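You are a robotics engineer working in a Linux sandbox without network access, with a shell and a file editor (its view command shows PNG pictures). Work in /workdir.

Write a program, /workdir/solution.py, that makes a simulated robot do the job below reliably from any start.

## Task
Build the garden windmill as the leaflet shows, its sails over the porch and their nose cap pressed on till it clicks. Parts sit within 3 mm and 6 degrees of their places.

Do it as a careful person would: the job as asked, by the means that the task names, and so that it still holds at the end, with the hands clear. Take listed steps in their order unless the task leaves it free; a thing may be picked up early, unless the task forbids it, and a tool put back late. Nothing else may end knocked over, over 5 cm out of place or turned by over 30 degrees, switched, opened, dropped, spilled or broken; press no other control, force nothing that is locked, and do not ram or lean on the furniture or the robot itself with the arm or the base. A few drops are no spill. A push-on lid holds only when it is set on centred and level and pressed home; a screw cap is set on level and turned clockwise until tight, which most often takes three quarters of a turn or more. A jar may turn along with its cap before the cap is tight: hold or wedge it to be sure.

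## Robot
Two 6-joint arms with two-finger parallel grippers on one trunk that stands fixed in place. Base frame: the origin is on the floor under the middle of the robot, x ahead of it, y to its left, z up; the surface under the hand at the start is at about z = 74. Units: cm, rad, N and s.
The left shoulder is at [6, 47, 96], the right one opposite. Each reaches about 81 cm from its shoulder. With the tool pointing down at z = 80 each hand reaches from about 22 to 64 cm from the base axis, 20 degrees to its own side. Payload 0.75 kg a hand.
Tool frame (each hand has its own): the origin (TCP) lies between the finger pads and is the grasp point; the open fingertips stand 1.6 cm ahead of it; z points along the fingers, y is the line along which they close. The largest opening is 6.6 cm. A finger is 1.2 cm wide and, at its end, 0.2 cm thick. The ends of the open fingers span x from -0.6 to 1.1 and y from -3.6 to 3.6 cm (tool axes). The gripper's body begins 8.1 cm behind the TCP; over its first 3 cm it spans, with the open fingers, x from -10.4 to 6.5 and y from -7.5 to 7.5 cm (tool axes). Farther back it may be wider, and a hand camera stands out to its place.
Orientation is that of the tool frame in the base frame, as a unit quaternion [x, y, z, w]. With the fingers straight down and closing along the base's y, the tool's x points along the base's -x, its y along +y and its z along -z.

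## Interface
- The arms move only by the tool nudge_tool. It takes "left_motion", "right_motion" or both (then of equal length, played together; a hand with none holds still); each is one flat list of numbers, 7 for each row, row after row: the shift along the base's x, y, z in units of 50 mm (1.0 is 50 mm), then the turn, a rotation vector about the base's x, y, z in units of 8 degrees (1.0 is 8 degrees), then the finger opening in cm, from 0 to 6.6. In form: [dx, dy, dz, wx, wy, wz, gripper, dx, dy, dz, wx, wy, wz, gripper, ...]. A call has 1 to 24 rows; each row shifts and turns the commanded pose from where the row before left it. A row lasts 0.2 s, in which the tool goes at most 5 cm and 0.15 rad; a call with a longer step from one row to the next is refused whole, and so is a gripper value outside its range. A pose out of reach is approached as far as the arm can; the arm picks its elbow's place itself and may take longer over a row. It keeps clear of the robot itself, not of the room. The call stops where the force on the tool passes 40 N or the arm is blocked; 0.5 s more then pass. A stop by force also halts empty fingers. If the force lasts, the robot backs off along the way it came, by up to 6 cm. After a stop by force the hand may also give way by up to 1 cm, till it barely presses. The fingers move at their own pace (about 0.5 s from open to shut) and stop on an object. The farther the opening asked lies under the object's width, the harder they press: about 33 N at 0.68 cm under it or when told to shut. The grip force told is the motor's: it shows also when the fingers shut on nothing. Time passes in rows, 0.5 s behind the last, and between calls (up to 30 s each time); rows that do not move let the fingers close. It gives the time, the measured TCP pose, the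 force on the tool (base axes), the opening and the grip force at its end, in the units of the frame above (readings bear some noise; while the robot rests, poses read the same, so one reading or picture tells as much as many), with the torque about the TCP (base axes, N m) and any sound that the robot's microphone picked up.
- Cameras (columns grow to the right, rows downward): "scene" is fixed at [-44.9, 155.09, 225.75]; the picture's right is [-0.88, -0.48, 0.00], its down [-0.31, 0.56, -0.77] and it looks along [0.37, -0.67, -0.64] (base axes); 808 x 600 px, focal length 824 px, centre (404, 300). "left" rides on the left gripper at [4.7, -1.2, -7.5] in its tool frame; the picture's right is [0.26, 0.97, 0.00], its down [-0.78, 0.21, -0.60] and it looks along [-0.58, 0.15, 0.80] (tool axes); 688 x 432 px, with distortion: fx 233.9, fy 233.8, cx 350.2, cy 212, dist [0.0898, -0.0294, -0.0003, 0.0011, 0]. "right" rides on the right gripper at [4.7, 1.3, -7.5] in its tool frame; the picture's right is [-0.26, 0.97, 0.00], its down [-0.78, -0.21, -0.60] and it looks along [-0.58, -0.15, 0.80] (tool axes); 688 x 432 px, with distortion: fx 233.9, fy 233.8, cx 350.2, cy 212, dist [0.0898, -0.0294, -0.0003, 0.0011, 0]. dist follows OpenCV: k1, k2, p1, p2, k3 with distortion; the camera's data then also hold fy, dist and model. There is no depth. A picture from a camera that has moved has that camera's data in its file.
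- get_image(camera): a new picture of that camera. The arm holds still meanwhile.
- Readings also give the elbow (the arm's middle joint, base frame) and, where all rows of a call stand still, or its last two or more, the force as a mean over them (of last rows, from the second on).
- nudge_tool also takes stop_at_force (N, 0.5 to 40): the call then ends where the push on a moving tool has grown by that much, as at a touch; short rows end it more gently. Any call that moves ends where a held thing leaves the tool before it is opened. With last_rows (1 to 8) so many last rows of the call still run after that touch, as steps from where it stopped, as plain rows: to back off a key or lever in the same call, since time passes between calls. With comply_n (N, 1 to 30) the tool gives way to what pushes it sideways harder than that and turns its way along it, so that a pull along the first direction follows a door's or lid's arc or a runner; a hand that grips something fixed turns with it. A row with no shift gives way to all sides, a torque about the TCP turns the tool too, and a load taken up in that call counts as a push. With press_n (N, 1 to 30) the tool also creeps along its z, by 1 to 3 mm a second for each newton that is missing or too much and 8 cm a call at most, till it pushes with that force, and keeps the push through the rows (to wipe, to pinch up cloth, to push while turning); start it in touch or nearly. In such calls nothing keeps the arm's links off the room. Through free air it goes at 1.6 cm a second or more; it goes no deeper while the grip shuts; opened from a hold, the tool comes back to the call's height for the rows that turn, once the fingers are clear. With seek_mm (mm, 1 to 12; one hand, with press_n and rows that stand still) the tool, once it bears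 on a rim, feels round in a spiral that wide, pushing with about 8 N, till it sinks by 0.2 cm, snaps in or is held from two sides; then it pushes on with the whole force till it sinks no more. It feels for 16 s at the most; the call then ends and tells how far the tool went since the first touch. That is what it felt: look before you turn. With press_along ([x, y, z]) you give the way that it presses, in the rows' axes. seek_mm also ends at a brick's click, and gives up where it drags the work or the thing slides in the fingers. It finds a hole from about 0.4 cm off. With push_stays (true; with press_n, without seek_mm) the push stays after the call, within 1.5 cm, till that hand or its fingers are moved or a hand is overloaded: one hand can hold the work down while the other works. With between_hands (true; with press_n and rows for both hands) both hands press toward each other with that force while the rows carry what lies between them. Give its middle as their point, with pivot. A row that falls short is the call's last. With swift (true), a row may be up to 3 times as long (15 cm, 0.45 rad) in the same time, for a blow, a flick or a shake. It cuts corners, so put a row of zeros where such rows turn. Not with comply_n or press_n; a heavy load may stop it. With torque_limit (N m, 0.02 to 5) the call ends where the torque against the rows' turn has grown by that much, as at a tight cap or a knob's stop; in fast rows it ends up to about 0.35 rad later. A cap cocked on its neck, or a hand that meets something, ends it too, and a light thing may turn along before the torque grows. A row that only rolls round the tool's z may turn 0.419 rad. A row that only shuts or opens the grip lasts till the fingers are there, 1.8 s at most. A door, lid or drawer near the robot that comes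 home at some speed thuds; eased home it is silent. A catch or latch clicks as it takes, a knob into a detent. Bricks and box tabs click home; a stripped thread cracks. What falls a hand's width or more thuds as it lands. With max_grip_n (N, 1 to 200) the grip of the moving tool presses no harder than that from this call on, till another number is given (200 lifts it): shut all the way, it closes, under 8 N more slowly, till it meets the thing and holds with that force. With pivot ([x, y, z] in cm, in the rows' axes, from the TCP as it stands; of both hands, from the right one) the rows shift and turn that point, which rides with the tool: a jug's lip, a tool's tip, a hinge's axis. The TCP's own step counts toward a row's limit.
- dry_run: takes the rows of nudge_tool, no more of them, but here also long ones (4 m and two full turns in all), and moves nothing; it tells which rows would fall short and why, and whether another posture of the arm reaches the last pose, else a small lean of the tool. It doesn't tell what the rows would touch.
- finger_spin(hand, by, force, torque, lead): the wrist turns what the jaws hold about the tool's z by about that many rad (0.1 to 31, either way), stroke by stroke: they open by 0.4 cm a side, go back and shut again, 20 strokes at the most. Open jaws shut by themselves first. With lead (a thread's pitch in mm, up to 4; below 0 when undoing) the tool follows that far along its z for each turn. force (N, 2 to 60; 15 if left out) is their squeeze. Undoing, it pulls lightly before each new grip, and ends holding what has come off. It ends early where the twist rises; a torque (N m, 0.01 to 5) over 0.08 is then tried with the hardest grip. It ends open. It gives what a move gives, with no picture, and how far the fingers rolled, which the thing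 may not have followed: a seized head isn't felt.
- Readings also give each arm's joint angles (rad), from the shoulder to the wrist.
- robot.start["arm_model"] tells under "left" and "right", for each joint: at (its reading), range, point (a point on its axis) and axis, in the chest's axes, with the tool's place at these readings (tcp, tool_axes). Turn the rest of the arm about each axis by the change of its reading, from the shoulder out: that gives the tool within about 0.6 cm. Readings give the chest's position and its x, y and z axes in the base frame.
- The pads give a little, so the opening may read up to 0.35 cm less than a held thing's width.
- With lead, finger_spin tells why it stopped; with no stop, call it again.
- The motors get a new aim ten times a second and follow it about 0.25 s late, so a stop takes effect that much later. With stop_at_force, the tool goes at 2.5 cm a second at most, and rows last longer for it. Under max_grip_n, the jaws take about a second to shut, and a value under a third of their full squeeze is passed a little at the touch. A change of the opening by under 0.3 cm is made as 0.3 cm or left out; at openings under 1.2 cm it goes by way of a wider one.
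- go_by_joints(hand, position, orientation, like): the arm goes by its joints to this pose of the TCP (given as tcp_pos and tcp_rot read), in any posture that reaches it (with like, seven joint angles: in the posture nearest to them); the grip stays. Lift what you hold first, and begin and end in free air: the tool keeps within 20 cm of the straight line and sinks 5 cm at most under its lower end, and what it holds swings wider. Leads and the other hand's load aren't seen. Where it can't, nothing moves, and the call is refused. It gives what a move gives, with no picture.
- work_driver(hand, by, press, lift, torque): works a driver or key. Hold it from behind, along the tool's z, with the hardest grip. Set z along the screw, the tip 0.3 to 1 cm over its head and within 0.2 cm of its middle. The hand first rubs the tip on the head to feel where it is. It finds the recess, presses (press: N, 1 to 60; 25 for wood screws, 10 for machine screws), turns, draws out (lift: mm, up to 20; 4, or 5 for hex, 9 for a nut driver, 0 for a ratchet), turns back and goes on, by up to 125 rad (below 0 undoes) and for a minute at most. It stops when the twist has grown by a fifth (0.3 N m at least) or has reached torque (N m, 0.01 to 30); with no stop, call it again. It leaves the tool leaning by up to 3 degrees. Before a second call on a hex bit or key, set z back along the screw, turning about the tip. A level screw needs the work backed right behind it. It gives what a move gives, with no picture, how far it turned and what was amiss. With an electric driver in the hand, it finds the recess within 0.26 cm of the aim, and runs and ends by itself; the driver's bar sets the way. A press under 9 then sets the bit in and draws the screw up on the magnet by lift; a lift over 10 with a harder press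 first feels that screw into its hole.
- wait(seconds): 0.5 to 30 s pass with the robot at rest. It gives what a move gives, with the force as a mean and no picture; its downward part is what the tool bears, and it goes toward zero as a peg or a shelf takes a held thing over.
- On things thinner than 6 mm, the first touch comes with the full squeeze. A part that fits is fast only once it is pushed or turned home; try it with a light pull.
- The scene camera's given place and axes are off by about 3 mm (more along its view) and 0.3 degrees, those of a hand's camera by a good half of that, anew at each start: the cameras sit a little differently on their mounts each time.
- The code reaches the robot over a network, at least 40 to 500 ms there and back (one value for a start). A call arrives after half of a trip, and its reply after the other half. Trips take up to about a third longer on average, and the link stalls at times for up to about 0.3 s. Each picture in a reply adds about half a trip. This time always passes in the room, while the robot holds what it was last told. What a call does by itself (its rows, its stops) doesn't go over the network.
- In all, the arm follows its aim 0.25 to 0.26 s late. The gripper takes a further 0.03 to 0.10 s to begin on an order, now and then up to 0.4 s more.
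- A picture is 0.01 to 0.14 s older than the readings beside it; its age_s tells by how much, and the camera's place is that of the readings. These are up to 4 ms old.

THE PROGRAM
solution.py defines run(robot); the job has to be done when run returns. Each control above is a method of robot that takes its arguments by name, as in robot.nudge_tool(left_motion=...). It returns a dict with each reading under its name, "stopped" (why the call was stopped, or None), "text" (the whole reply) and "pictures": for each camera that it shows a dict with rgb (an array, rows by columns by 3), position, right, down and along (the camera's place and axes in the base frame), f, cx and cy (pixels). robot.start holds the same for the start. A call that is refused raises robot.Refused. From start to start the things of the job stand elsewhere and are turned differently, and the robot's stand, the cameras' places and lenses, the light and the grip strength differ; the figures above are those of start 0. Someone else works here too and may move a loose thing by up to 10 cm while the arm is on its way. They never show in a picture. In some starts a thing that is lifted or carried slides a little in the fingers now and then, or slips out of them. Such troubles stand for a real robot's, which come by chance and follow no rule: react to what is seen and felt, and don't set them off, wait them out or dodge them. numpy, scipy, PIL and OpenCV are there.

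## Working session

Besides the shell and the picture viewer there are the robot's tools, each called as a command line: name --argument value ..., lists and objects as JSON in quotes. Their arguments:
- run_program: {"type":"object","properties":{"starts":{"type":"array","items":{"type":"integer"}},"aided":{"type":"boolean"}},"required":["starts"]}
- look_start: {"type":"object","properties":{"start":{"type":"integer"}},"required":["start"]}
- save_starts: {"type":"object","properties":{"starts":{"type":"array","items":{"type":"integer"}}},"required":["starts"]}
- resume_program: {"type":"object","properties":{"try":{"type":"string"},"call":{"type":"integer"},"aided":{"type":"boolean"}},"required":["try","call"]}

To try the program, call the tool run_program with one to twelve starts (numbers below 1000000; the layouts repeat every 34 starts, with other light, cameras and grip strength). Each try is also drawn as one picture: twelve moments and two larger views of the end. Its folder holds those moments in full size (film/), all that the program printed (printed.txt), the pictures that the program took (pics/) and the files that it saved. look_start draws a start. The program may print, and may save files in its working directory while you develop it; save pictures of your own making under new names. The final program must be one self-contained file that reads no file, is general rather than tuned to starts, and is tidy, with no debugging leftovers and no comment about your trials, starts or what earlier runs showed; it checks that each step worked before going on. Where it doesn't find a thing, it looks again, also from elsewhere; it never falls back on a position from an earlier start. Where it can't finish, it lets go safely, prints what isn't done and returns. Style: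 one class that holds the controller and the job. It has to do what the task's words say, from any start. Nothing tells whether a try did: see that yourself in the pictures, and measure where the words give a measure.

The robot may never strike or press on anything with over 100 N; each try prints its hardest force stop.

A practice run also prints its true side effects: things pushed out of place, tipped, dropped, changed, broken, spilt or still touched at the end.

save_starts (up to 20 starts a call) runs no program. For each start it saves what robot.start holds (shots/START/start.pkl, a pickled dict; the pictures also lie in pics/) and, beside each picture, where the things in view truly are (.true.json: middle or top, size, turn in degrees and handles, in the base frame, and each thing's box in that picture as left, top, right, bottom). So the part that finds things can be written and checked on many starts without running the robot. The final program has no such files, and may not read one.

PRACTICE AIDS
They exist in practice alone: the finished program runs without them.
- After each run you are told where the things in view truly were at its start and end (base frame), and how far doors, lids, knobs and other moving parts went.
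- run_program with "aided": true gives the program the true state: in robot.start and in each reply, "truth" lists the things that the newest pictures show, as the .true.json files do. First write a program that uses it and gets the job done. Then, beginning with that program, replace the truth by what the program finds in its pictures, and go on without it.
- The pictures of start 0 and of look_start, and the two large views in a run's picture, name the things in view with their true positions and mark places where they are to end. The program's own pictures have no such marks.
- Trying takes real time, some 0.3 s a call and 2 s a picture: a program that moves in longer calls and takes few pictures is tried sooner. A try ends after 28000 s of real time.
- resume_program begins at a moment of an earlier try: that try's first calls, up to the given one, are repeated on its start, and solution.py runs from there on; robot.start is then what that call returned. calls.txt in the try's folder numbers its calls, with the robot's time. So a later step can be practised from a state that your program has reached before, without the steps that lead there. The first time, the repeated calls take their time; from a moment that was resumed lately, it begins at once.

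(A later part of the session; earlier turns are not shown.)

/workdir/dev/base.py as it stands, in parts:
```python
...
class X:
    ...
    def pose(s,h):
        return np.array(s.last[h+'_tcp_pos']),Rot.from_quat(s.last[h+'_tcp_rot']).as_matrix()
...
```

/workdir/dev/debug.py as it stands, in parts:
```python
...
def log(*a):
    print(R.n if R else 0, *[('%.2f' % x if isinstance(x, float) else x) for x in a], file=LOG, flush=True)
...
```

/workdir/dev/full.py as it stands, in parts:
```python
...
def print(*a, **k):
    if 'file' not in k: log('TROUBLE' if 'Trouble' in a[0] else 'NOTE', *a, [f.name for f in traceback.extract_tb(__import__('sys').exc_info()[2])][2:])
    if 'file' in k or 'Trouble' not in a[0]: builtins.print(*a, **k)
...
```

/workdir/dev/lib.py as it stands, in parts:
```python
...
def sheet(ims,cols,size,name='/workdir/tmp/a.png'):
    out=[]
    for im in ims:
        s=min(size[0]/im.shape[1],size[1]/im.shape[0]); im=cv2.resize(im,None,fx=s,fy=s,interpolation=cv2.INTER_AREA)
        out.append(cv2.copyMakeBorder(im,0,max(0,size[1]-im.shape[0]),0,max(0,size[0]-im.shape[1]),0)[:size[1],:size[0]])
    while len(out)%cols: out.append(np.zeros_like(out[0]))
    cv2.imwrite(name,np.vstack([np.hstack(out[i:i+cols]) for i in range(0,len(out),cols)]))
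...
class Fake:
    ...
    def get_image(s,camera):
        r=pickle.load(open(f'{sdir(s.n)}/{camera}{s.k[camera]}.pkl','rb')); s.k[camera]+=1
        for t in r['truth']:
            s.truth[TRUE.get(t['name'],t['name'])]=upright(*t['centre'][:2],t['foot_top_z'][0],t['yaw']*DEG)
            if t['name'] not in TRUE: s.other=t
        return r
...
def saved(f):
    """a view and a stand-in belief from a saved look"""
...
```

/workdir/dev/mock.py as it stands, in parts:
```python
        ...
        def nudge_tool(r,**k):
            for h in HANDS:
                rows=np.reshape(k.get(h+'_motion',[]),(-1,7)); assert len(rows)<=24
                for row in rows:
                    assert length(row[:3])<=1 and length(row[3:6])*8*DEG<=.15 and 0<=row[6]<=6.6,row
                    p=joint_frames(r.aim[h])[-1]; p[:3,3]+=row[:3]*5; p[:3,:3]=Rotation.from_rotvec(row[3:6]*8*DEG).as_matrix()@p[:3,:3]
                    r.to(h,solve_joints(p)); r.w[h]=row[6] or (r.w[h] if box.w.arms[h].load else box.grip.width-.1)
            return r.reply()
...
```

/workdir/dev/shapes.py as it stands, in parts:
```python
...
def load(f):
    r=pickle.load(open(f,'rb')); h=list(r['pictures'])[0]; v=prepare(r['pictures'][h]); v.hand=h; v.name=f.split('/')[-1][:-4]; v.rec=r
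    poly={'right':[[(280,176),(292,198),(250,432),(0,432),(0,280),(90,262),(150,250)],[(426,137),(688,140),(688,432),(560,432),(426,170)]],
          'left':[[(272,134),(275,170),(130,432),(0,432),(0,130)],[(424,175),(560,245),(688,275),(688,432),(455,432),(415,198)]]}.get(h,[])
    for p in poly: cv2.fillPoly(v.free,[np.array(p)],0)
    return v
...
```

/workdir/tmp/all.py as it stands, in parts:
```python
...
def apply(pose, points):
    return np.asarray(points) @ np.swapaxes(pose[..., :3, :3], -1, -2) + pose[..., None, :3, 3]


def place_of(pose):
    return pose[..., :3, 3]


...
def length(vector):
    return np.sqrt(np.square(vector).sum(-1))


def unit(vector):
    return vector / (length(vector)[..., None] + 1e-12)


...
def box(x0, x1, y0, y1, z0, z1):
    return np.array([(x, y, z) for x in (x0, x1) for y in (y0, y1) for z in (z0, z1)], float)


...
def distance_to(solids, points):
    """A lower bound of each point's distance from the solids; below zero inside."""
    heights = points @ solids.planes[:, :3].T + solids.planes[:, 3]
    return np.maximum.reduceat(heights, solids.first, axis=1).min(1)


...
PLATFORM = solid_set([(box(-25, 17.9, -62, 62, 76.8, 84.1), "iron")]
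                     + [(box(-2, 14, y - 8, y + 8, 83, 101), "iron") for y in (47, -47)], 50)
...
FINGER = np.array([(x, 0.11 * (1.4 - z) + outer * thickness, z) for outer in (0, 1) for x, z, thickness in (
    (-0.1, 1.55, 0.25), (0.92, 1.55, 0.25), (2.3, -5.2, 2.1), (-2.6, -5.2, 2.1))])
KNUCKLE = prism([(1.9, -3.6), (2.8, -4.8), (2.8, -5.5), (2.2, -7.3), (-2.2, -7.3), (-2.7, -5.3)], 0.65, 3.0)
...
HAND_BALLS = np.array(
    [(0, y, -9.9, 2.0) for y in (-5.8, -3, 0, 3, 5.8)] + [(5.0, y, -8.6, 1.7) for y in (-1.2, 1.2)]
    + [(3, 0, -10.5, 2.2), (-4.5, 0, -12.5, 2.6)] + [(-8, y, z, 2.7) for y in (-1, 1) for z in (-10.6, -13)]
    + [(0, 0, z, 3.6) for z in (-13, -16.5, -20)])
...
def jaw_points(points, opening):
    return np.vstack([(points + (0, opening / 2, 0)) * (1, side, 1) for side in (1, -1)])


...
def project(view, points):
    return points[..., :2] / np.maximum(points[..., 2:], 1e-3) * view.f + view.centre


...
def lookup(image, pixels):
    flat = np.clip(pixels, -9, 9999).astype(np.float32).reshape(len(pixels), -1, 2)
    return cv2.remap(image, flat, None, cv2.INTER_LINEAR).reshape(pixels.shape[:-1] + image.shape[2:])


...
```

View /workdir/tmp/a.png

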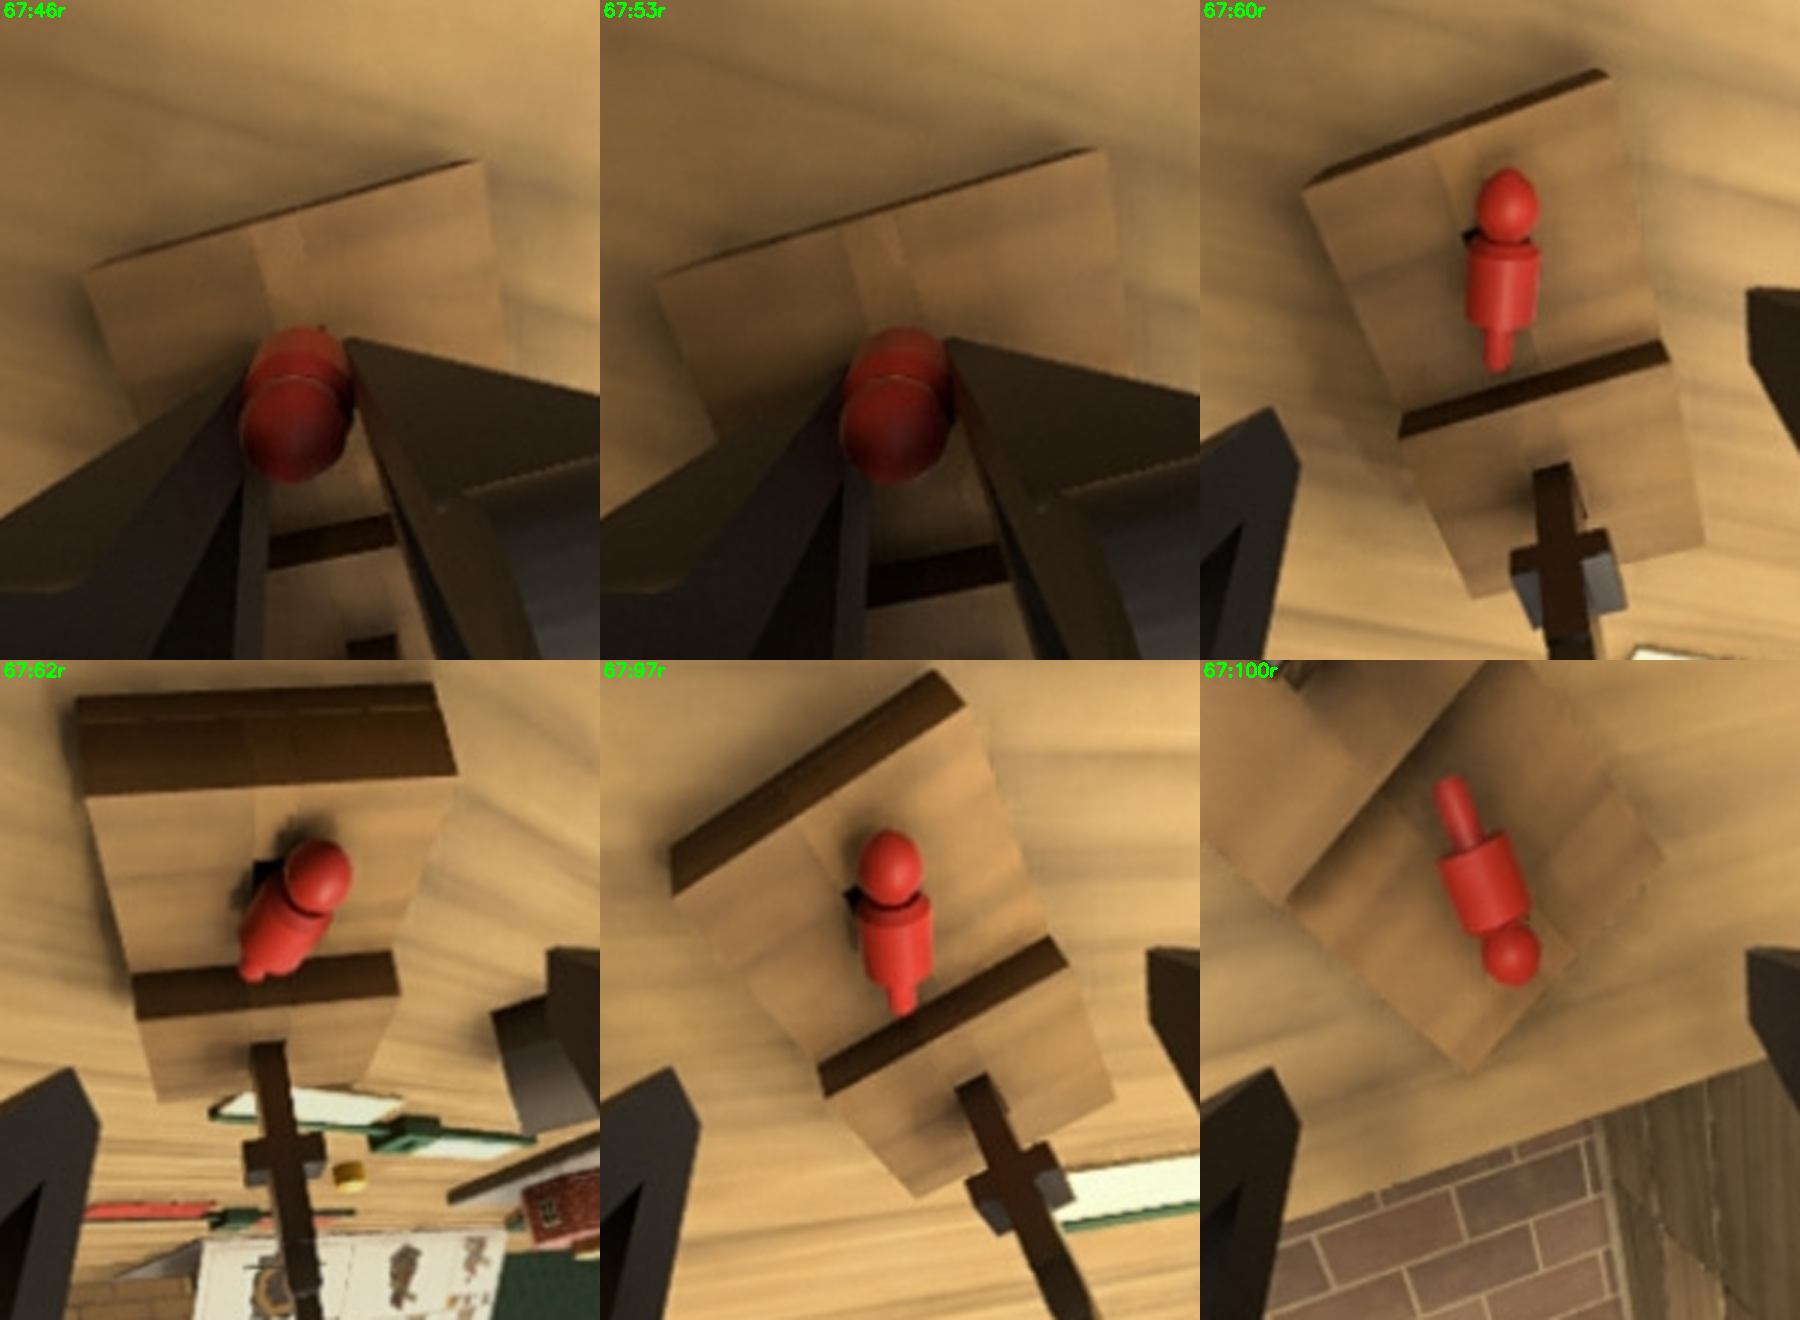

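```bash
cd /workdir; cat > tmp/d1.py <<'E'
exec(open('/workdir/dev/lib.py').read())
for c in (46,53):
    w,v=saved('038_67_%d'%c)
    tool=v.pose@inv(v.arm.mount)
    print(c,'tool',place_of(tool),tool[:3,Z],v.arm.joints)
    print(' shaft top in tool',apply(inv(tool)@v.parts['shaft'],[(0,0,10.88),(0,0,8),(0,0,5.5)]))
    print(' block',place_of(v.parts['block']), 'finial', place_of(v.parts['finial']))
    cen=apply(tool,HAND_BALLS[:,:3]); print(' lowest x', (cen[:,0]-HAND_BALLS[:,3]).min(), distance_to(PLATFORM,cen)-HAND_BALLS[:,3])
E
python tmp/d1.py; grep -n "^55 " runs/038_start67/log.txt | cut -c1-900; ls runs/038_start67/film; grep -E "^(4[7-9]|5[0-6]) " runs/038_start67/edge.txt | python -c "
import sys,numpy as np
np.set_printoptions(precision=1,suppress=True,linewidth=200)
for l in sys.stdin:
    t=l.split(); x=np.array(t[4:],float); print(t[0],'goal-got',(x[6:12]-x[12:18])*1000,'aim-got',(x[24:30]-x[12:18])*1000,x[30:33],x[33:]*100)
"
```

```text
46 tool [ 38.85 -47.7   79.03] [-0.13 -0.12 -0.98] [ 0.06  0.38  2.08 -0.13  0.83 -0.54]
 shaft top in tool [[-3.58 -0.   -7.22]
 [-4.09  0.01 -4.39]
 [-4.54  0.02 -1.93]]
 block [ 42.44 -44.53  74.01] finial [ 38.29 -48.14  76.3 ]
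 lowest x 33.79140239646989 [24.07 22.23 20.26 18.29 16.45 17.47 15.89 17.92 23.35 26.25 26.57 24.94 25.25 19.07 19.53 20.  ]
53 tool [ 39.2  -47.66  77.75] [-0.13 -0.12 -0.98] [ 0.06  0.42  2.07 -0.13  0.79 -0.53]
 shaft top in tool [[-3.1   0.16 -8.42]
 [-3.6   0.19 -5.59]
 [-4.04  0.2  -3.13]]
 block [ 42.44 -44.53  74.01] finial [ 38.65 -48.11  75.02]
 lowest x 34.08587460746541 [24.36 22.53 20.56 18.59 16.75 17.76 16.19 18.2  23.63 26.55 26.85 25.24 25.54 19.35 19.79 20.24]
36:55 NOTE stopped in row 1 (right hand): the force on the tool passed its limit at 40 N (the readings are from after the stop); the commanded pose is now the measured one
37:55 TROUBLE Trouble with the foot: the move was cut short (stopped in row 1 (right hand): the force on the tool passed its limit at 40 N (the readings are from after the stop); the commanded pose is now the measured one). ['place_foot', 'set_aside', 'carry', 'deliver', 'let_go', 'set_jaws', 'drive', 'drive', 'check_move']
00_0s.png
01_23s.png
02_88s.png
03_112s.png
04_151s.png
05_218s.png
06_275s.png
07_385s.png
08_481s.png
09_598s.png
10_826s.png
11_880s.png
47 goal-got [-4.   0.4  1.   5.4 -2.7 -9. ] aim-got [-0.8 -0.4 -5.   1.4 -6.6 -5. ] [-3.2 -1.2  3.4] [ 0. 13. -4.]
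48 goal-got [ 0.7 -1.3  1.3 -1.  -1.1  5. ] aim-got [-2.5 -2.2  3.3  2.9 -5.   1. ] [0.7 0.7 4.1] [-4. 14.  0.]
49 goal-got [ 0.5 -1.6  4.3 -2.9 -3.8  7.8] aim-got [ 3.2 -2.5  6.3 -6.9 -7.8 11.8] [1.6 1.7 3.3] [-3. 17.  3.]
50 goal-got [-2.2  4.9  2.6  3.4 -6.3 -5.2] aim-got [  1.    4.    4.5  -0.6 -10.2  -1.2] [-1.5 -0.1  9.5] [ 27. -12.  -7.]
51 goal-got [ 2.   6.8  0.6 -1.3 -0.3  4.4] aim-got [-1.2  5.9  2.6  2.7 -4.3  0.4] [0.6 1.  9.4] [15. -7.  4.]
52 goal-got [ 0.4  8.6  4.9 -0.1 -5.   4.2] aim-got [  3.6   7.6 -10.1  -4.2  -9.    8.2] [-11.4  -1.4  10.5] [ 35. -46.   2.]
```

```bash
cd /workdir; cp solution.py tmp/solution_038.py; cat > solution.py <<'E'
def run(robot):
    def show(r): print({k: r[k] for k in ('right_tcp_pos','right_wrist_force','right_moment','right_grip_width','right_gripper_force','right_joint angles','stopped') if k in r})
    show(robot.start)
    show(robot.nudge_tool(right_motion=[0,0,0,0,0,0,0]))
    show(robot.nudge_tool(right_motion=[0,0,0,0,0,0,2.8]))
    robot.get_image(camera='right')
    show(robot.nudge_tool(right_motion=[0,0,0,0,0,0,2.8]))
    robot.get_image(camera='right')
E
```

```text
(no output)
```

resume_program --try "038_start67" --call 54

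```text
start 67: the program ran to its end; ended at 113 s after 5 calls; force stops 0; side effects: mill shaft is still touched; picture: runs/039_start67/film.png
truly, at the start (base frame, cm): windmill foot middle [48.9, -1.4, 77.6], turned -71.0 degrees; porch middle [31.1, -1.9, 75.9], turned 40.0 degrees; stage deck middle [55.5, 20.1, 75.6], turned -171.0 degrees; white railing middle [23.5, 19.0, 76.6], turned -89.0 degrees; white railing middle [23.7, 12.0, 76.6], turned -89.0 degrees; white railing middle [26.9, 19.0, 76.6], turned -89.0 degrees; white railing middle [27.1, 12.0, 76.6], turned -89.0 degrees; white railing middle [30.3, 19.1, 76.6], turned -89.0 degrees; white railing middle [30.5, 12.1, 76.6], turned -89.0 degrees; white railing middle [33.7, 19.2, 76.6], turned -89.0 degrees; white railing middle [33.9, 12.2, 76.6], turned -89.0 degrees; large thatched storey middle [48.4, 40.4, 76.9], turned 39.0 degrees; medium thatched storey middle [36.2, 35.9, 76.8], turned -71.0 degrees; small thatched storey middle [25.0, 38.8, 76.7], turned 95.0 degrees; green cap floor middle [34.9, -20.0, 75.3], turned -169.0 degrees; windshaft middle [42.6, -43.7, 80.0], turned -48.0 degrees
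truly, at the end (base frame, cm): windmill foot middle [48.9, -1.4, 77.6], turned -71.0 degrees; porch middle [31.1, -1.9, 75.9], turned 40.0 degrees; stage deck middle [55.5, 20.1, 75.6], turned -171.0 degrees; white railing middle [23.5, 19.0, 76.6], turned -89.0 degrees; white railing middle [23.7, 12.0, 76.6], turned -89.0 degrees; white railing middle [26.9, 19.0, 76.6], turned -89.0 degrees; white railing middle [27.1, 12.0, 76.6], turned -89.0 degrees; white railing middle [30.3, 19.1, 76.6], turned -89.0 degrees; white railing middle [30.5, 12.1, 76.6], turned -89.0 degrees; white railing middle [33.7, 19.2, 76.6], turned -89.0 degrees; white railing middle [33.9, 12.2, 76.6], turned -89.0 degrees; large thatched storey middle [48.4, 40.4, 76.9], turned 39.0 degrees; medium thatched storey middle [36.2, 35.9, 76.8], turned -71.0 degrees; small thatched storey middle [25.0, 38.8, 76.7], turned 95.0 degrees; green cap floor middle [34.9, -20.0, 75.3], turned -169.0 degrees; windshaft middle [42.9, -43.6, 80.0], turned -48.0 degrees
{'right_tcp_pos': [39.35, -46.76, 77.6], 'right_wrist_force': [-2.7, 0.8, 5.2], 'right_moment': [0.38, -0.39, 0.0], 'right_grip_width': 1.24, 'right_gripper_force': 27.8, 'right_joint angles': [0.063, 0.415, 0.0, 2.068, -0.133, 0.794, -0.529], 'stopped': None}
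{'right_tcp_pos': [39.35, -46.76, 77.61], 'right_wrist_force': [-1.3, -0.5, 4.9], 'right_moment': [0.31, -0.29, -0.01], 'right_grip_width': 1.24, 'right_gripper_force': 28.1, 'right_joint angles': [0.063, 0.415, 0.0, 2.068, -0.133, 0.794, -0.529], 'stopped': None}
{'right_tcp_pos': [39.35, -46.76, 77.61], 'right_wrist_force': [-1.8, -0.4, 2.5], 'right_moment': [0.24, -0.3, -0.01], 'right_grip_width': 2.75, 'right_gripper_force': 0.0, 'right_joint angles': [0.063, 0.415, 0.0, 2.068, -0.133, 0.794, -0.529], 'stopped': None}
{'right_tcp_pos': [39.35, -46.76, 77.61], 'right_wrist_force': [-2.2, -0.3, 2.4], 'right_moment': [0.24, -0.29, -0.01], 'right_grip_width': 2.75, 'right_gripper_force': 0.0, 'right_joint angles': [0.063, 0.415, 0.0, 2.068, -0.133, 0.794, -0.529], 'stopped': None}
```

```bash
cd /workdir; cp tmp/solution_038.py solution.py; ls runs/011*/ runs/011*/pics | head -60
```

```text
runs/011_start0/:
calls.txt
deck_a.pkl
deck_a.png
deck_b.pkl
deck_b.png
deck_c.pkl
deck_c.png
deck_u0.pkl
deck_u0.png
deck_u1.pkl
deck_u1.png
film
film.png
floor_a.pkl
floor_a.png
floor_b.pkl
floor_b.png
floor_c.pkl
floor_c.png
floor_u0.pkl
floor_u0.png
floor_u1.pkl
floor_u1.png
foot_a.pkl
foot_a.png
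foot_b.pkl
foot_b.png
foot_c.pkl
foot_c.png
foot_d.pkl
foot_d.png
foot_s.pkl
foot_s.png
hand0.pkl
hand0.png
hand1.pkl
hand1.png
hand2.pkl
hand2.png
hand3.pkl
hand3.png
log.pkl
nose_a.pkl
nose_a.png
nose_b.pkl
nose_b.png
nose_c.pkl
nose_c.png
nose_u0.pkl
nose_u0.png
nose_u1.pkl
nose_u1.png
pics
printed.txt
roof_a.pkl
roof_a.png
roof_b.pkl
roof_b.png
roof_c.pkl
```

```bash
cd /workdir; cat > tmp/d2.py <<'E'
exec(open('/workdir/dev/lib.py').read())
ims=[]
for k in range(4):
    d=pickle.load(open(f'runs/011_start0/hand{k}.pkl','rb'))
    print(type(d), [type(x) for x in d] if not isinstance(d,dict) else list(d)[:30])
    ims.append(cv2.imread(f'runs/011_start0/hand{k}.png'))
sheet([(255*(i/255)**0.55).astype(np.uint8) for i in ims],2,(900,565))
E
python tmp/d2.py
```

```text
<class 'dict'> ['stopped', 'text', 'taken', 'truth', 'pictures', 'read', 'cmd']
<class 'dict'> ['stopped', 'text', 'taken', 'truth', 'pictures', 'read', 'cmd']
<class 'dict'> ['stopped', 'text', 'taken', 'truth', 'pictures', 'read', 'cmd']
<class 'dict'> ['stopped', 'text', 'taken', 'truth', 'pictures', 'read', 'cmd']
```

View /workdir/tmp/a.png

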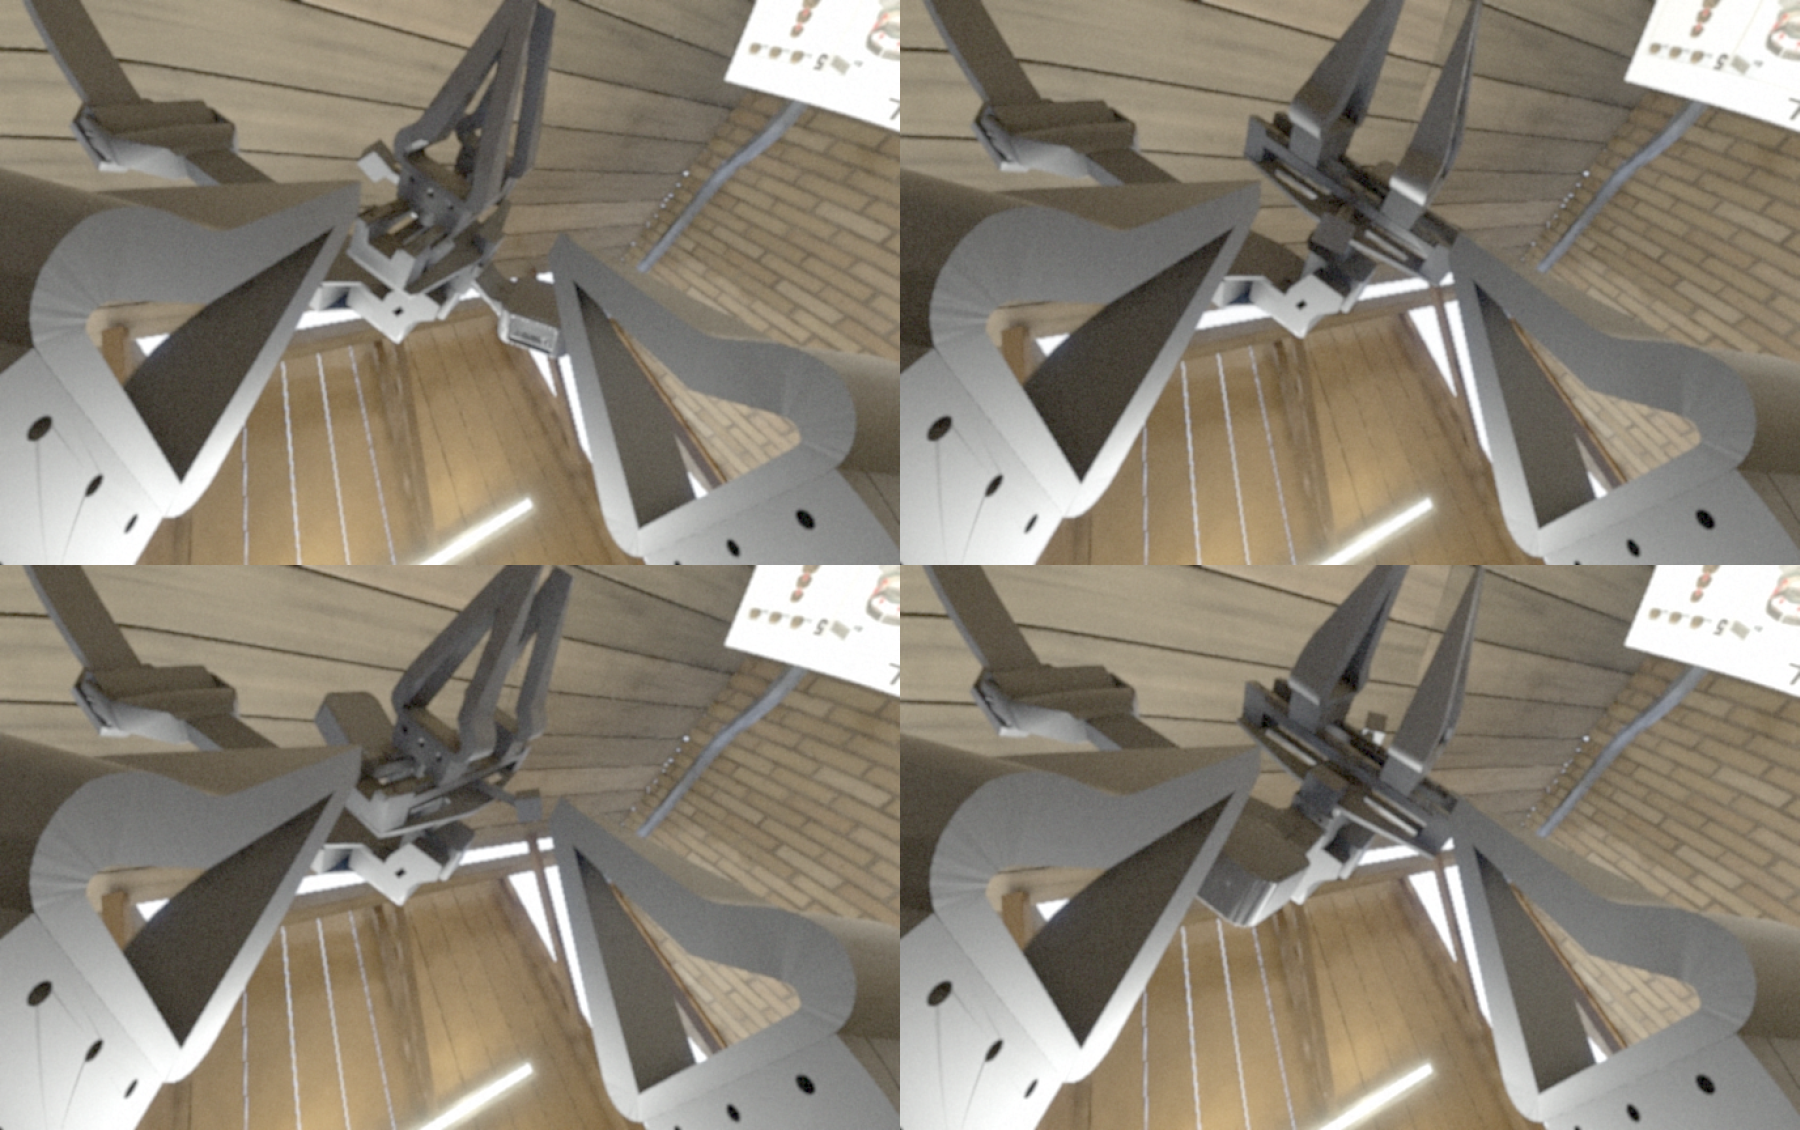

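```bash
cd /workdir; cat > tmp/d3.py <<'E'
exec(open('/workdir/dev/lib.py').read())
import re
C=[]
for d in sorted(glob.glob('runs/03[78]_start*')):
    L=[(int(l.split()[0]),l.split()[2]) for l in open(d+'/log.txt') if l.split()[1:2]==['look']]
    for (a,h),(b,g) in zip(L,L[1:]):
        if b==a+1 and h!=g:
            A=pickle.load(open(d+'/v%04d.pkl'%a,'rb')); B=pickle.load(open(d+'/v%04d.pkl'%b,'rb'))
            T=inv(A['pose'])@B['pose']@inv(B['arm'].mount)
            free=cv2.imdecode(A['free'],0); v=Bag(f=A['f'],centre=A['centre'])
            P=apply(T,box(-6,4,-7,7,-11,-6)); vis=lookup(free,project(v,np.vstack([P,apply(T,HAND_BALLS[:13,:3])]))).mean()
            eye=place_of(inv(T))-(0,0,-9)
            C.append((d,a,T,vis,eye,B['arm'].width,v))
pickle.dump(C,open('tmp/pairs.pkl','wb')); print(len(C))
E
python tmp/d3.py; cat > tmp/d4.py <<'E'
exec(open('/workdir/dev/lib.py').read())
C=pickle.load(open('tmp/pairs.pkl','rb')); ims=[]
for want in [(0,1,0),(0,-1,0),(-1,0,0),(-.7,.7,0),(-.5,-.6,.6),(1,0,0.2)]:
    d,a,T,vis,eye,wd,v=max(C,key=lambda c:unit(c[4])@unit(np.array(want))+0.5*c[3]-0.004*length(c[4]))
    print(d,a,vis,eye)
    im=cv2.imread(d+'/v%04d.jpg'%a); im=(255*(im/255)**0.55).astype(np.uint8); S=3
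    im=cv2.resize(im,None,fx=S,fy=S,interpolation=cv2.INTER_CUBIC)
    px=lambda p:((project(v,apply(T,p))+.5)*S-.5)
    for b in HAND_BALLS[:-3]:
        sph=b[:3]+b[3]*unit(np.random.default_rng(0).normal(size=(400,3)))
        cv2.polylines(im,[cv2.convexHull(px(sph).astype(np.int32))],True,(0,255,255),1,cv2.LINE_AA)
    for c in (FINGER,KNUCKLE):
        for j in np.split(jaw_points(c,wd),2): cv2.polylines(im,[cv2.convexHull(px(j).astype(np.int32))],True,(255,255,0),1,cv2.LINE_AA)
    m=px(np.array([[-1,0,-7.]]))[0]; r=int(11*v.f*S/length(eye))
    im=cv2.getRectSubPix(im,(2*r,2*r),tuple(m)); ims.append(im)
sheet(ims,3,(660,660))
E
python tmp/d4.py
```

```text
2973
runs/038_start69 308 1.0 [-1.16 21.71  1.48]
runs/037_start57 568 1.0 [ -4.37 -21.2    1.3 ]
runs/038_start60 1076 0.6190476190476191 [-19.22  -0.36  10.16]
runs/038_start102 274 0.7619047619047619 [-13.01  15.32  -1.95]
runs/038_start71 977 0.7142857142857143 [-11.73 -14.02  15.9 ]
runs/037_start55 660 1.0 [15.79  3.66 14.2 ]
```

View /workdir/tmp/a.png

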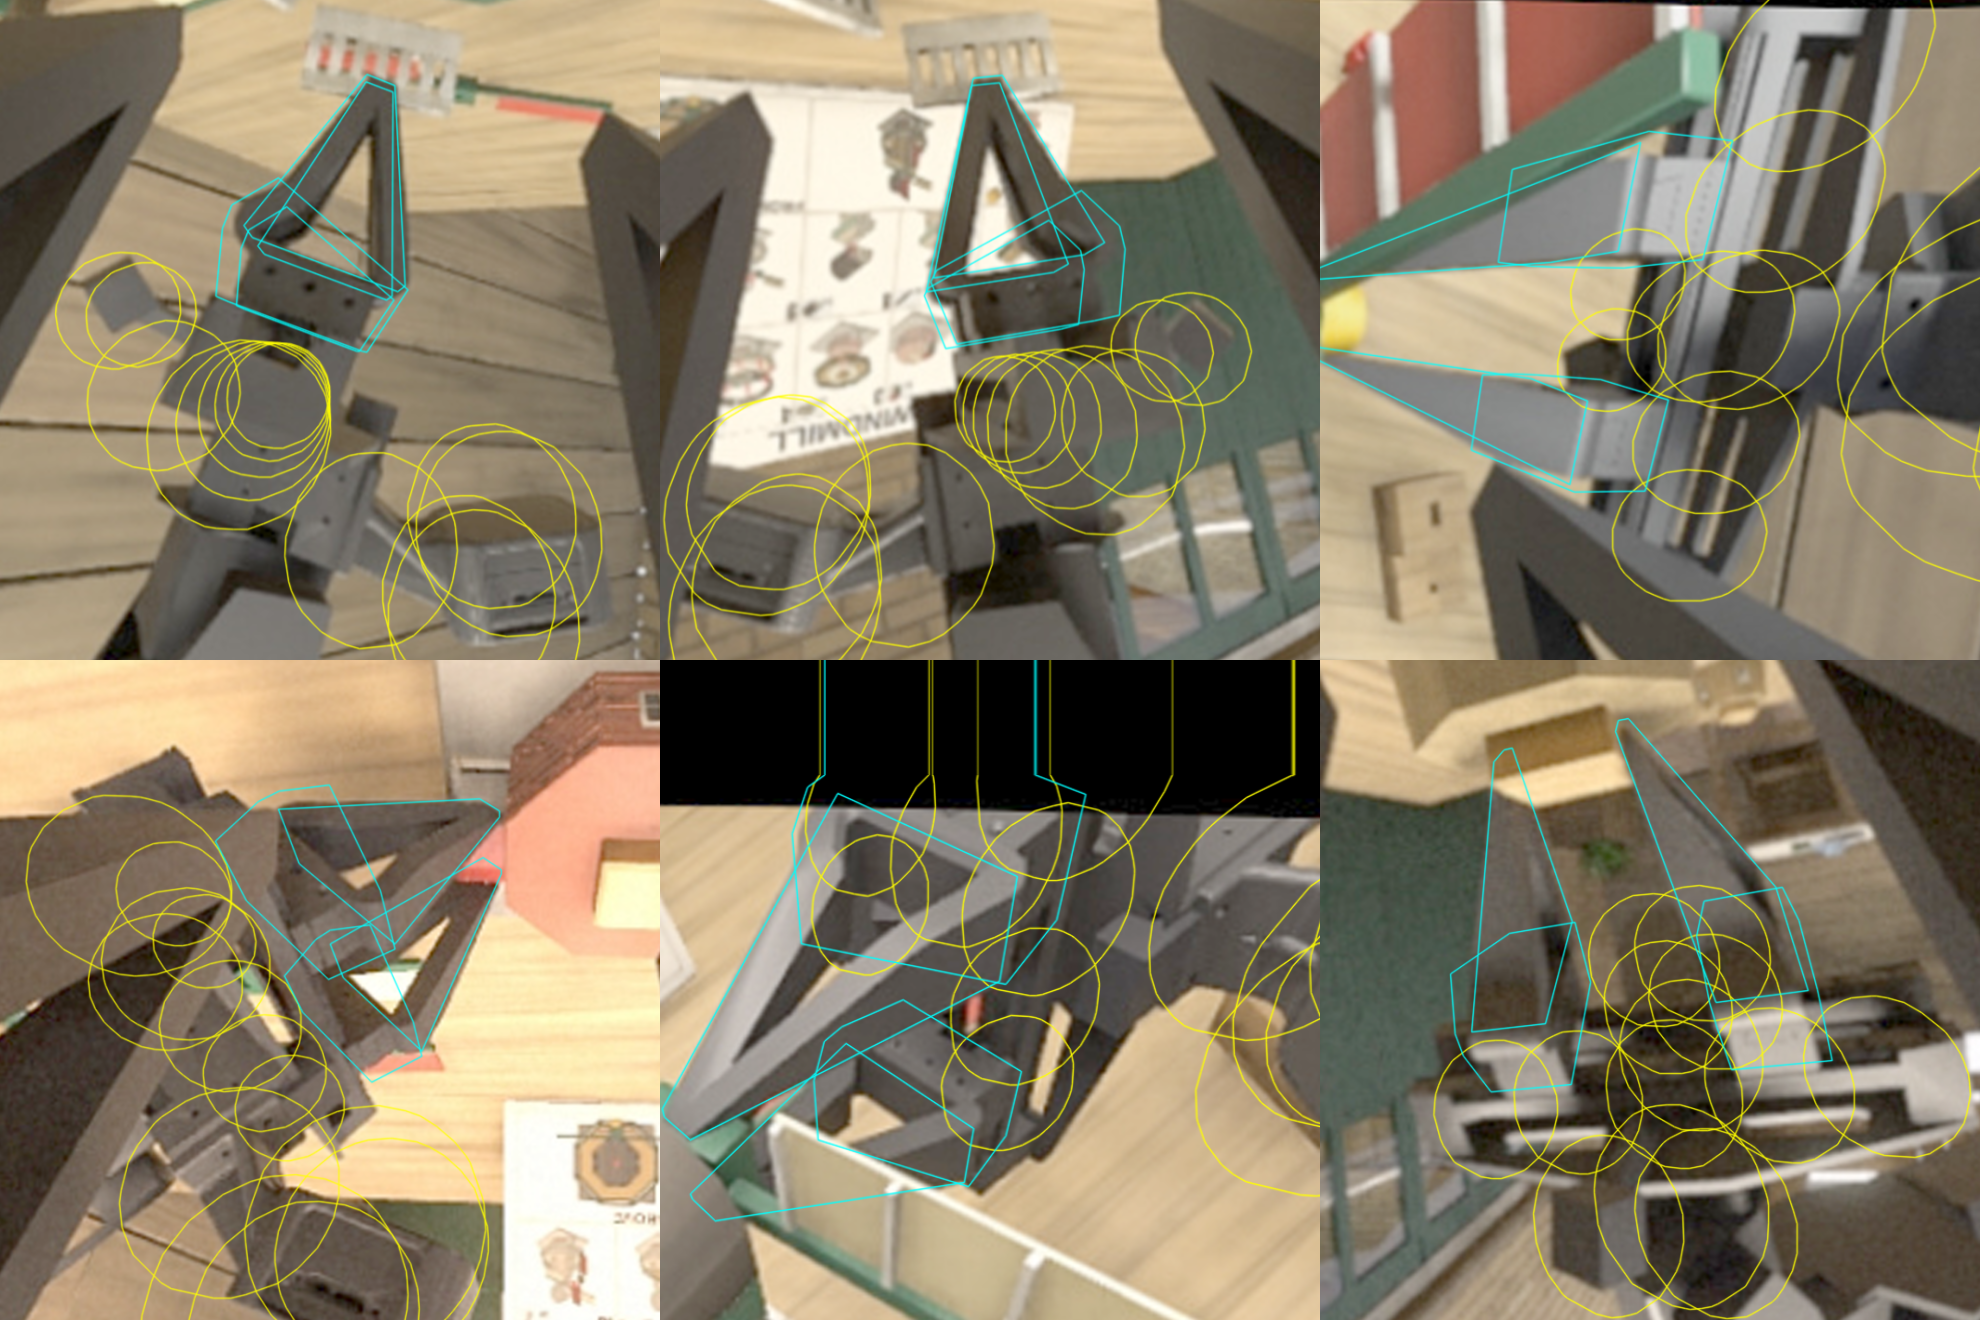

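```bash
cd /workdir; cat tmp/c7.py; python tmp/c7.py; grep " press " runs/038_start64/log.txt | head -24; awk '{print $1,$2,$(NF-5),$(NF-4),$(NF-3)}' runs/038_start64/push.txt | awk '$1>975 && $1<1000' | paste - - | head -24
```

```text
import re,glob,numpy as np
for d in sorted(glob.glob('/workdir/runs/03[678]_start*')):
    L=open(d+'/log.txt').read().split('\n'); P=[l for l in L if re.match(r'\d+ press ',l)]
    if not P: continue
    num=lambda l:[float(x) for x in re.findall(r'-?\d+\.?\d*',l)]
    A=np.array([num(l) for l in P]); k=np.flatnonzero(np.diff(A[:,1])<0)[0]
    i=L.index(P[0]); low=[l for l in L[:i] if ' lower ' in l][-1]; held=[l for l in L[:i] if ' held ' in l][-1]; plan=[l for l in L[:i] if ' plan ' in l][-1]
    F={(int(l.split()[0]),l.split()[1]):np.linalg.norm([float(x) for x in l.split()[20:23]]) for l in open(d+'/push.txt')}
    h=plan.split()[7]; c=int(A[k,0]); left=[l for l in L[i:] if 'left nose' in l]
    print(d[-11:],'cmd',A[k,1],'read',[round(F.get((c+j,h),0)) for j in (-1,0,1)],'sunk',A[k-2:k+2,2],'low',num(low)[3],'held',num(held)[1],num(held)[4],'tilt',plan.split()[-1],'end',left and num(left[0])[3],[l.split()[0] for l in L if 'snap' in l][:2],c)
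036_start38 cmd 14.0 read [14, 15, 13] sunk [0.03 0.03 0.08 0.11] low 0.08 held 1.95 -0.03 tilt 0.17 end 0.01 ['909'] 909
036_start42 cmd 20.0 read [25, 24, 23] sunk [0.35 0.51 0.7  0.78] low 0.11 held 1.95 -0.01 tilt -0.34 end -0.02 ['1793'] 1793
036_start43 cmd 16.0 read [17, 19, 18] sunk [0.08 0.08 0.21 0.22] low 0.11 held 1.85 -0.06 tilt 0.17 end 0.07 ['1146'] 1146
036_start44 cmd 20.0 read [16, 19, 14] sunk [0.03 0.05 0.12 0.13] low 0.14 held 1.86 -0.03 tilt -0.34 end -0.07 ['941'] 941
036_start45 cmd 24.0 read [22, 23, 19] sunk [0.04 0.04 0.15 0.22] low 0.09 held 1.88 -0.04 tilt -0.50 end 0.01 ['856'] 856
036_start46 cmd 22.0 read [20, 22, 21] sunk [0.15 0.15 0.25 0.27] low 0.05 held 1.9 -0.07 tilt 0.17 end 0.02 ['1504'] 1504
037_start48 cmd 14.0 read [12, 14, 10] sunk [0.04 0.06 0.15 0.14] low 0.12 held 1.93 -0.06 tilt 0.64 end -0.02 ['893'] 893
037_start49 cmd 18.0 read [16, 18, 16] sunk [0.04 0.03 0.12 0.12] low 0.07 held 1.95 -0.02 tilt -0.00 end 0.0 ['1098'] 1098
037_start50 cmd 16.0 read [16, 16, 10] sunk [0.16 0.17 0.25 0.24] low 0.01 held 1.86 -0.04 tilt 0.17 end 0.03 ['1326'] 1326
037_start51 cmd 22.0 read [23, 24, 20] sunk [0.21 0.24 0.42 0.46] low 0.13 held 1.92 -0.04 tilt -0.64 end -0.05 ['1096'] 1096
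037_start52 cmd 22.0 read [16, 20, 18] sunk [0.17 0.46 0.55 0.55] low 0.27 held 1.95 -0.04 tilt -0.17 end -0.01 ['1044'] 1044
037_start54 cmd 18.0 read [14, 18, 13] sunk [0.07 0.09 0.15 0.14] low 0.14 held 1.86 -0.12 tilt 0.17 end 0.0 ['1199'] 1199
037_start55 cmd 20.0 read [15, 18, 16] sunk [0.17 0.19 0.29 0.26] low -0.01 held 1.92 -0.09 tilt 0.17 end 0.07 ['1035'] 1035
037_start56 cmd 18.0 read [15, 16, 16] sunk [0.08 0.09 0.2  0.21] low 0.04 held 1.96 -0.06 tilt -0.17 end -0.02 ['1028'] 1028
037_start57 cmd 18.0 read [14, 16, 14] sunk [0.05 0.06 0.14 0.14] low -0.0 held 1.93 -0.06 tilt 0.17 end 0.08 ['1172'] 1172
037_start58 cmd 18.0 read [12, 14, 11] sunk [0.03 0.04 0.17 0.17] low 0.13 held 1.95 -0.11 tilt -0.17 end -0.02 ['1194'] 1194
037_start59 cmd 22.0 read [17, 22, 17] sunk [0.05 0.05 0.12 0.13] low 0.06 held 1.96 -0.14 tilt 0.17 end -0.0 ['1019'] 1019
38_start102 cmd 14.0 read [12, 14, 11] sunk [0.1  0.13 0.23 0.23] low 0.13 held 1.95 -0.05 tilt 0.50 end 0.03 ['1470'] 1470
038_start60 cmd 12.0 read [10, 12, 7] sunk [0.04 0.04 0.07 0.12] low 0.1 held 1.9 -0.03 tilt 0.50 end -0.02 ['1093'] 1093
038_start61 cmd 20.0 read [17, 19, 19] sunk [0.3  0.31 0.39 0.39] low 0.13 held 1.95 0.07 tilt 0.17 end 0.06 ['1048'] 1048
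038_start62 cmd 16.0 read [13, 15, 12] sunk [0.09 0.09 0.18 0.18] low 0.05 held 1.95 -0.07 tilt 0.34 end -0.08 ['957'] 957
038_start63 cmd 22.0 read [20, 19, 16] sunk [0.15 0.16 0.25 0.25] low 0.13 held 1.93 -0.05 tilt 0.50 end -0.02 ['1046'] 1046
038_start64 cmd 26.0 read [34, 35, 32] sunk [1.11 1.23 1.35 1.32] low 0.15 held 1.95 -0.01 tilt 0.17 end 0.23 [] 999
038_start65 cmd 14.0 read [11, 13, 10] sunk [0.11 0.12 0.23 0.23] low 0.06 held 1.94 0.04 tilt 0.17 end 0.0 ['1107'] 1107
038_start66 cmd 18.0 read [15, 17, 12] sunk [0.05 0.06 0.22 0.23] low 0.16 held 1.87 -0.03 tilt -0.50 end -0.01 ['1125'] 1125
038_start69 cmd 16.0 read [13, 18, 10] sunk [0.12 0.13 0.23 0.27] low 0.1 held 1.96 -0.1 tilt -0.50 end -0.04 ['1012'] 1012
038_start70 cmd 14.0 read [11, 13, 10] sunk [0.02 0.02 0.07 0.13] low 0.16 held 1.85 0.04 tilt -0.17 end 0.01 ['1048'] 1048
038_start71 cmd 18.0 read [14, 18, 11] sunk [0.07 0.08 0.16 0.15] low -0.04 held 1.91 0.0 tilt -0.17 end -0.06 ['1135'] 1135
980 press 0.00 0.00 [0. 0. 0.] [0. 0. 0.]
981 press 2.00 -0.01 [ 0.    0.   -0.01] [0.01 0.01 0.01]
982 press 4.00 0.01 [ 0.    0.   -0.01] [-0.01 -0.01  0.02]
983 press 6.00 0.11 [ 0.    0.   -0.01] [ 0.02 -0.11  0.07]
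984 press 8.00 0.12 [ 0.    0.01 -0.01] [ 0.02 -0.11  0.07]
985 press 10.00 0.13 [0.03 0.03 0.02] [ 0.02 -0.1   0.07]
986 press 12.00 0.15 [0.02 0.06 0.02] [ 0.01 -0.09  0.06]
987 press 14.00 0.16 [0.02 0.09 0.05] [-0.01 -0.07  0.07]
988 press 16.00 0.17 [0.02 0.1  0.05] [-0.02 -0.07  0.07]
989 press 18.00 0.18 [0.01 0.11 0.05] [-0.02 -0.07  0.08]
990 press 20.00 0.18 [0.02 0.1  0.05] [-0.03 -0.09  0.08]
991 press 22.00 0.20 [0.02 0.12 0.06] [-0.03 -0.09  0.09]
992 press 24.00 0.25 [-0.03  0.19  0.08] [-0.08 -0.07  0.09]
993 press 26.00 0.61 [-0.11  0.4   0.19] [-0.22 -0.2   0.11]
994 press 26.00 0.75 [-0.    0.54  0.25] [-0.21 -0.2   0.11]
995 press 26.00 0.88 [0.08 0.7  0.33] [-0.17 -0.17  0.11]
996 press 26.00 1.01 [0.16 0.84 0.37] [-0.12 -0.16  0.1 ]
997 press 26.00 1.11 [0.18 0.94 0.43] [-0.12 -0.16  0.1 ]
998 press 26.00 1.23 [0.21 1.1  0.55] [-0.08 -0.13  0.1 ]
999 press 26.00 1.35 [0.22 1.21 0.55] [-0.08 -0.13  0.11]
1000 press 20.00 1.32 [0.31 1.27 0.56] [ 0.01 -0.05  0.12]
1001 press 14.00 1.30 [0.34 1.28 0.53] [ 0.05 -0.01  0.09]
1002 press 8.00 1.29 [0.34 1.28 0.51] [ 0.06 -0.    0.1 ]
1003 press 2.00 1.29 [0.31 1.28 0.5 ] [ 0.12 -0.    0.07]
981 right 0.4000 -1.8000 -1.3000	981 left 2.4000 -3.7000 -0.4000
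982 right 1.8000 -3.1000 -1.6000	982 left 2.7000 -2.4000 -0.3000
983 right 1.5000 -4.9000 -2.4000	983 left 3.7000 -1.8000 0.6000
984 right -3.1000 -9.5000 -1.1000	984 left 2.9000 2.4000 1.1000
985 right -3.3000 -13.0000 0.2000	985 left 3.4000 5.6000 0.0000
986 right -2.0000 -13.2000 -0.3000	986 left 1.9000 8.7000 -1.4000
987 right -1.2000 -15.2000 -0.7000	987 left 0.6000 12.0000 -0.5000
988 right -5.5000 -16.1000 0.0000	988 left 1.0000 12.7000 -1.3000
989 right -1.9000 -17.2000 -0.9000	989 left -2.4000 18.9000 -3.3000
990 right -1.2000 -19.9000 -0.4000	990 left 2.0000 15.1000 -2.2000
991 right -3.9000 -21.6000 -0.6000	991 left -1.3000 20.8000 -2.4000
992 right -3.1000 -23.2000 -1.1000	992 left -0.9000 22.1000 -3.1000
993 right -4.1000 -22.3000 -0.2000	993 left 3.3000 17.5000 -0.6000
994 right -5.3000 -27.4000 0.1000	994 left 3.2000 19.0000 0.6000
995 right -6.1000 -29.8000 3.6000	995 left 3.0000 20.5000 0.8000
996 right -5.4000 -31.0000 4.4000	996 left 1.9000 23.6000 0.0000
997 right -7.3000 -31.3000 5.1000	997 left 1.7000 22.3000 0.5000
998 right -8.6000 -32.0000 5.2000	998 left -0.6000 23.6000 0.2000
999 right -7.0000 -33.5000 8.4000	999 left -0.5000 24.5000 0.9000
```

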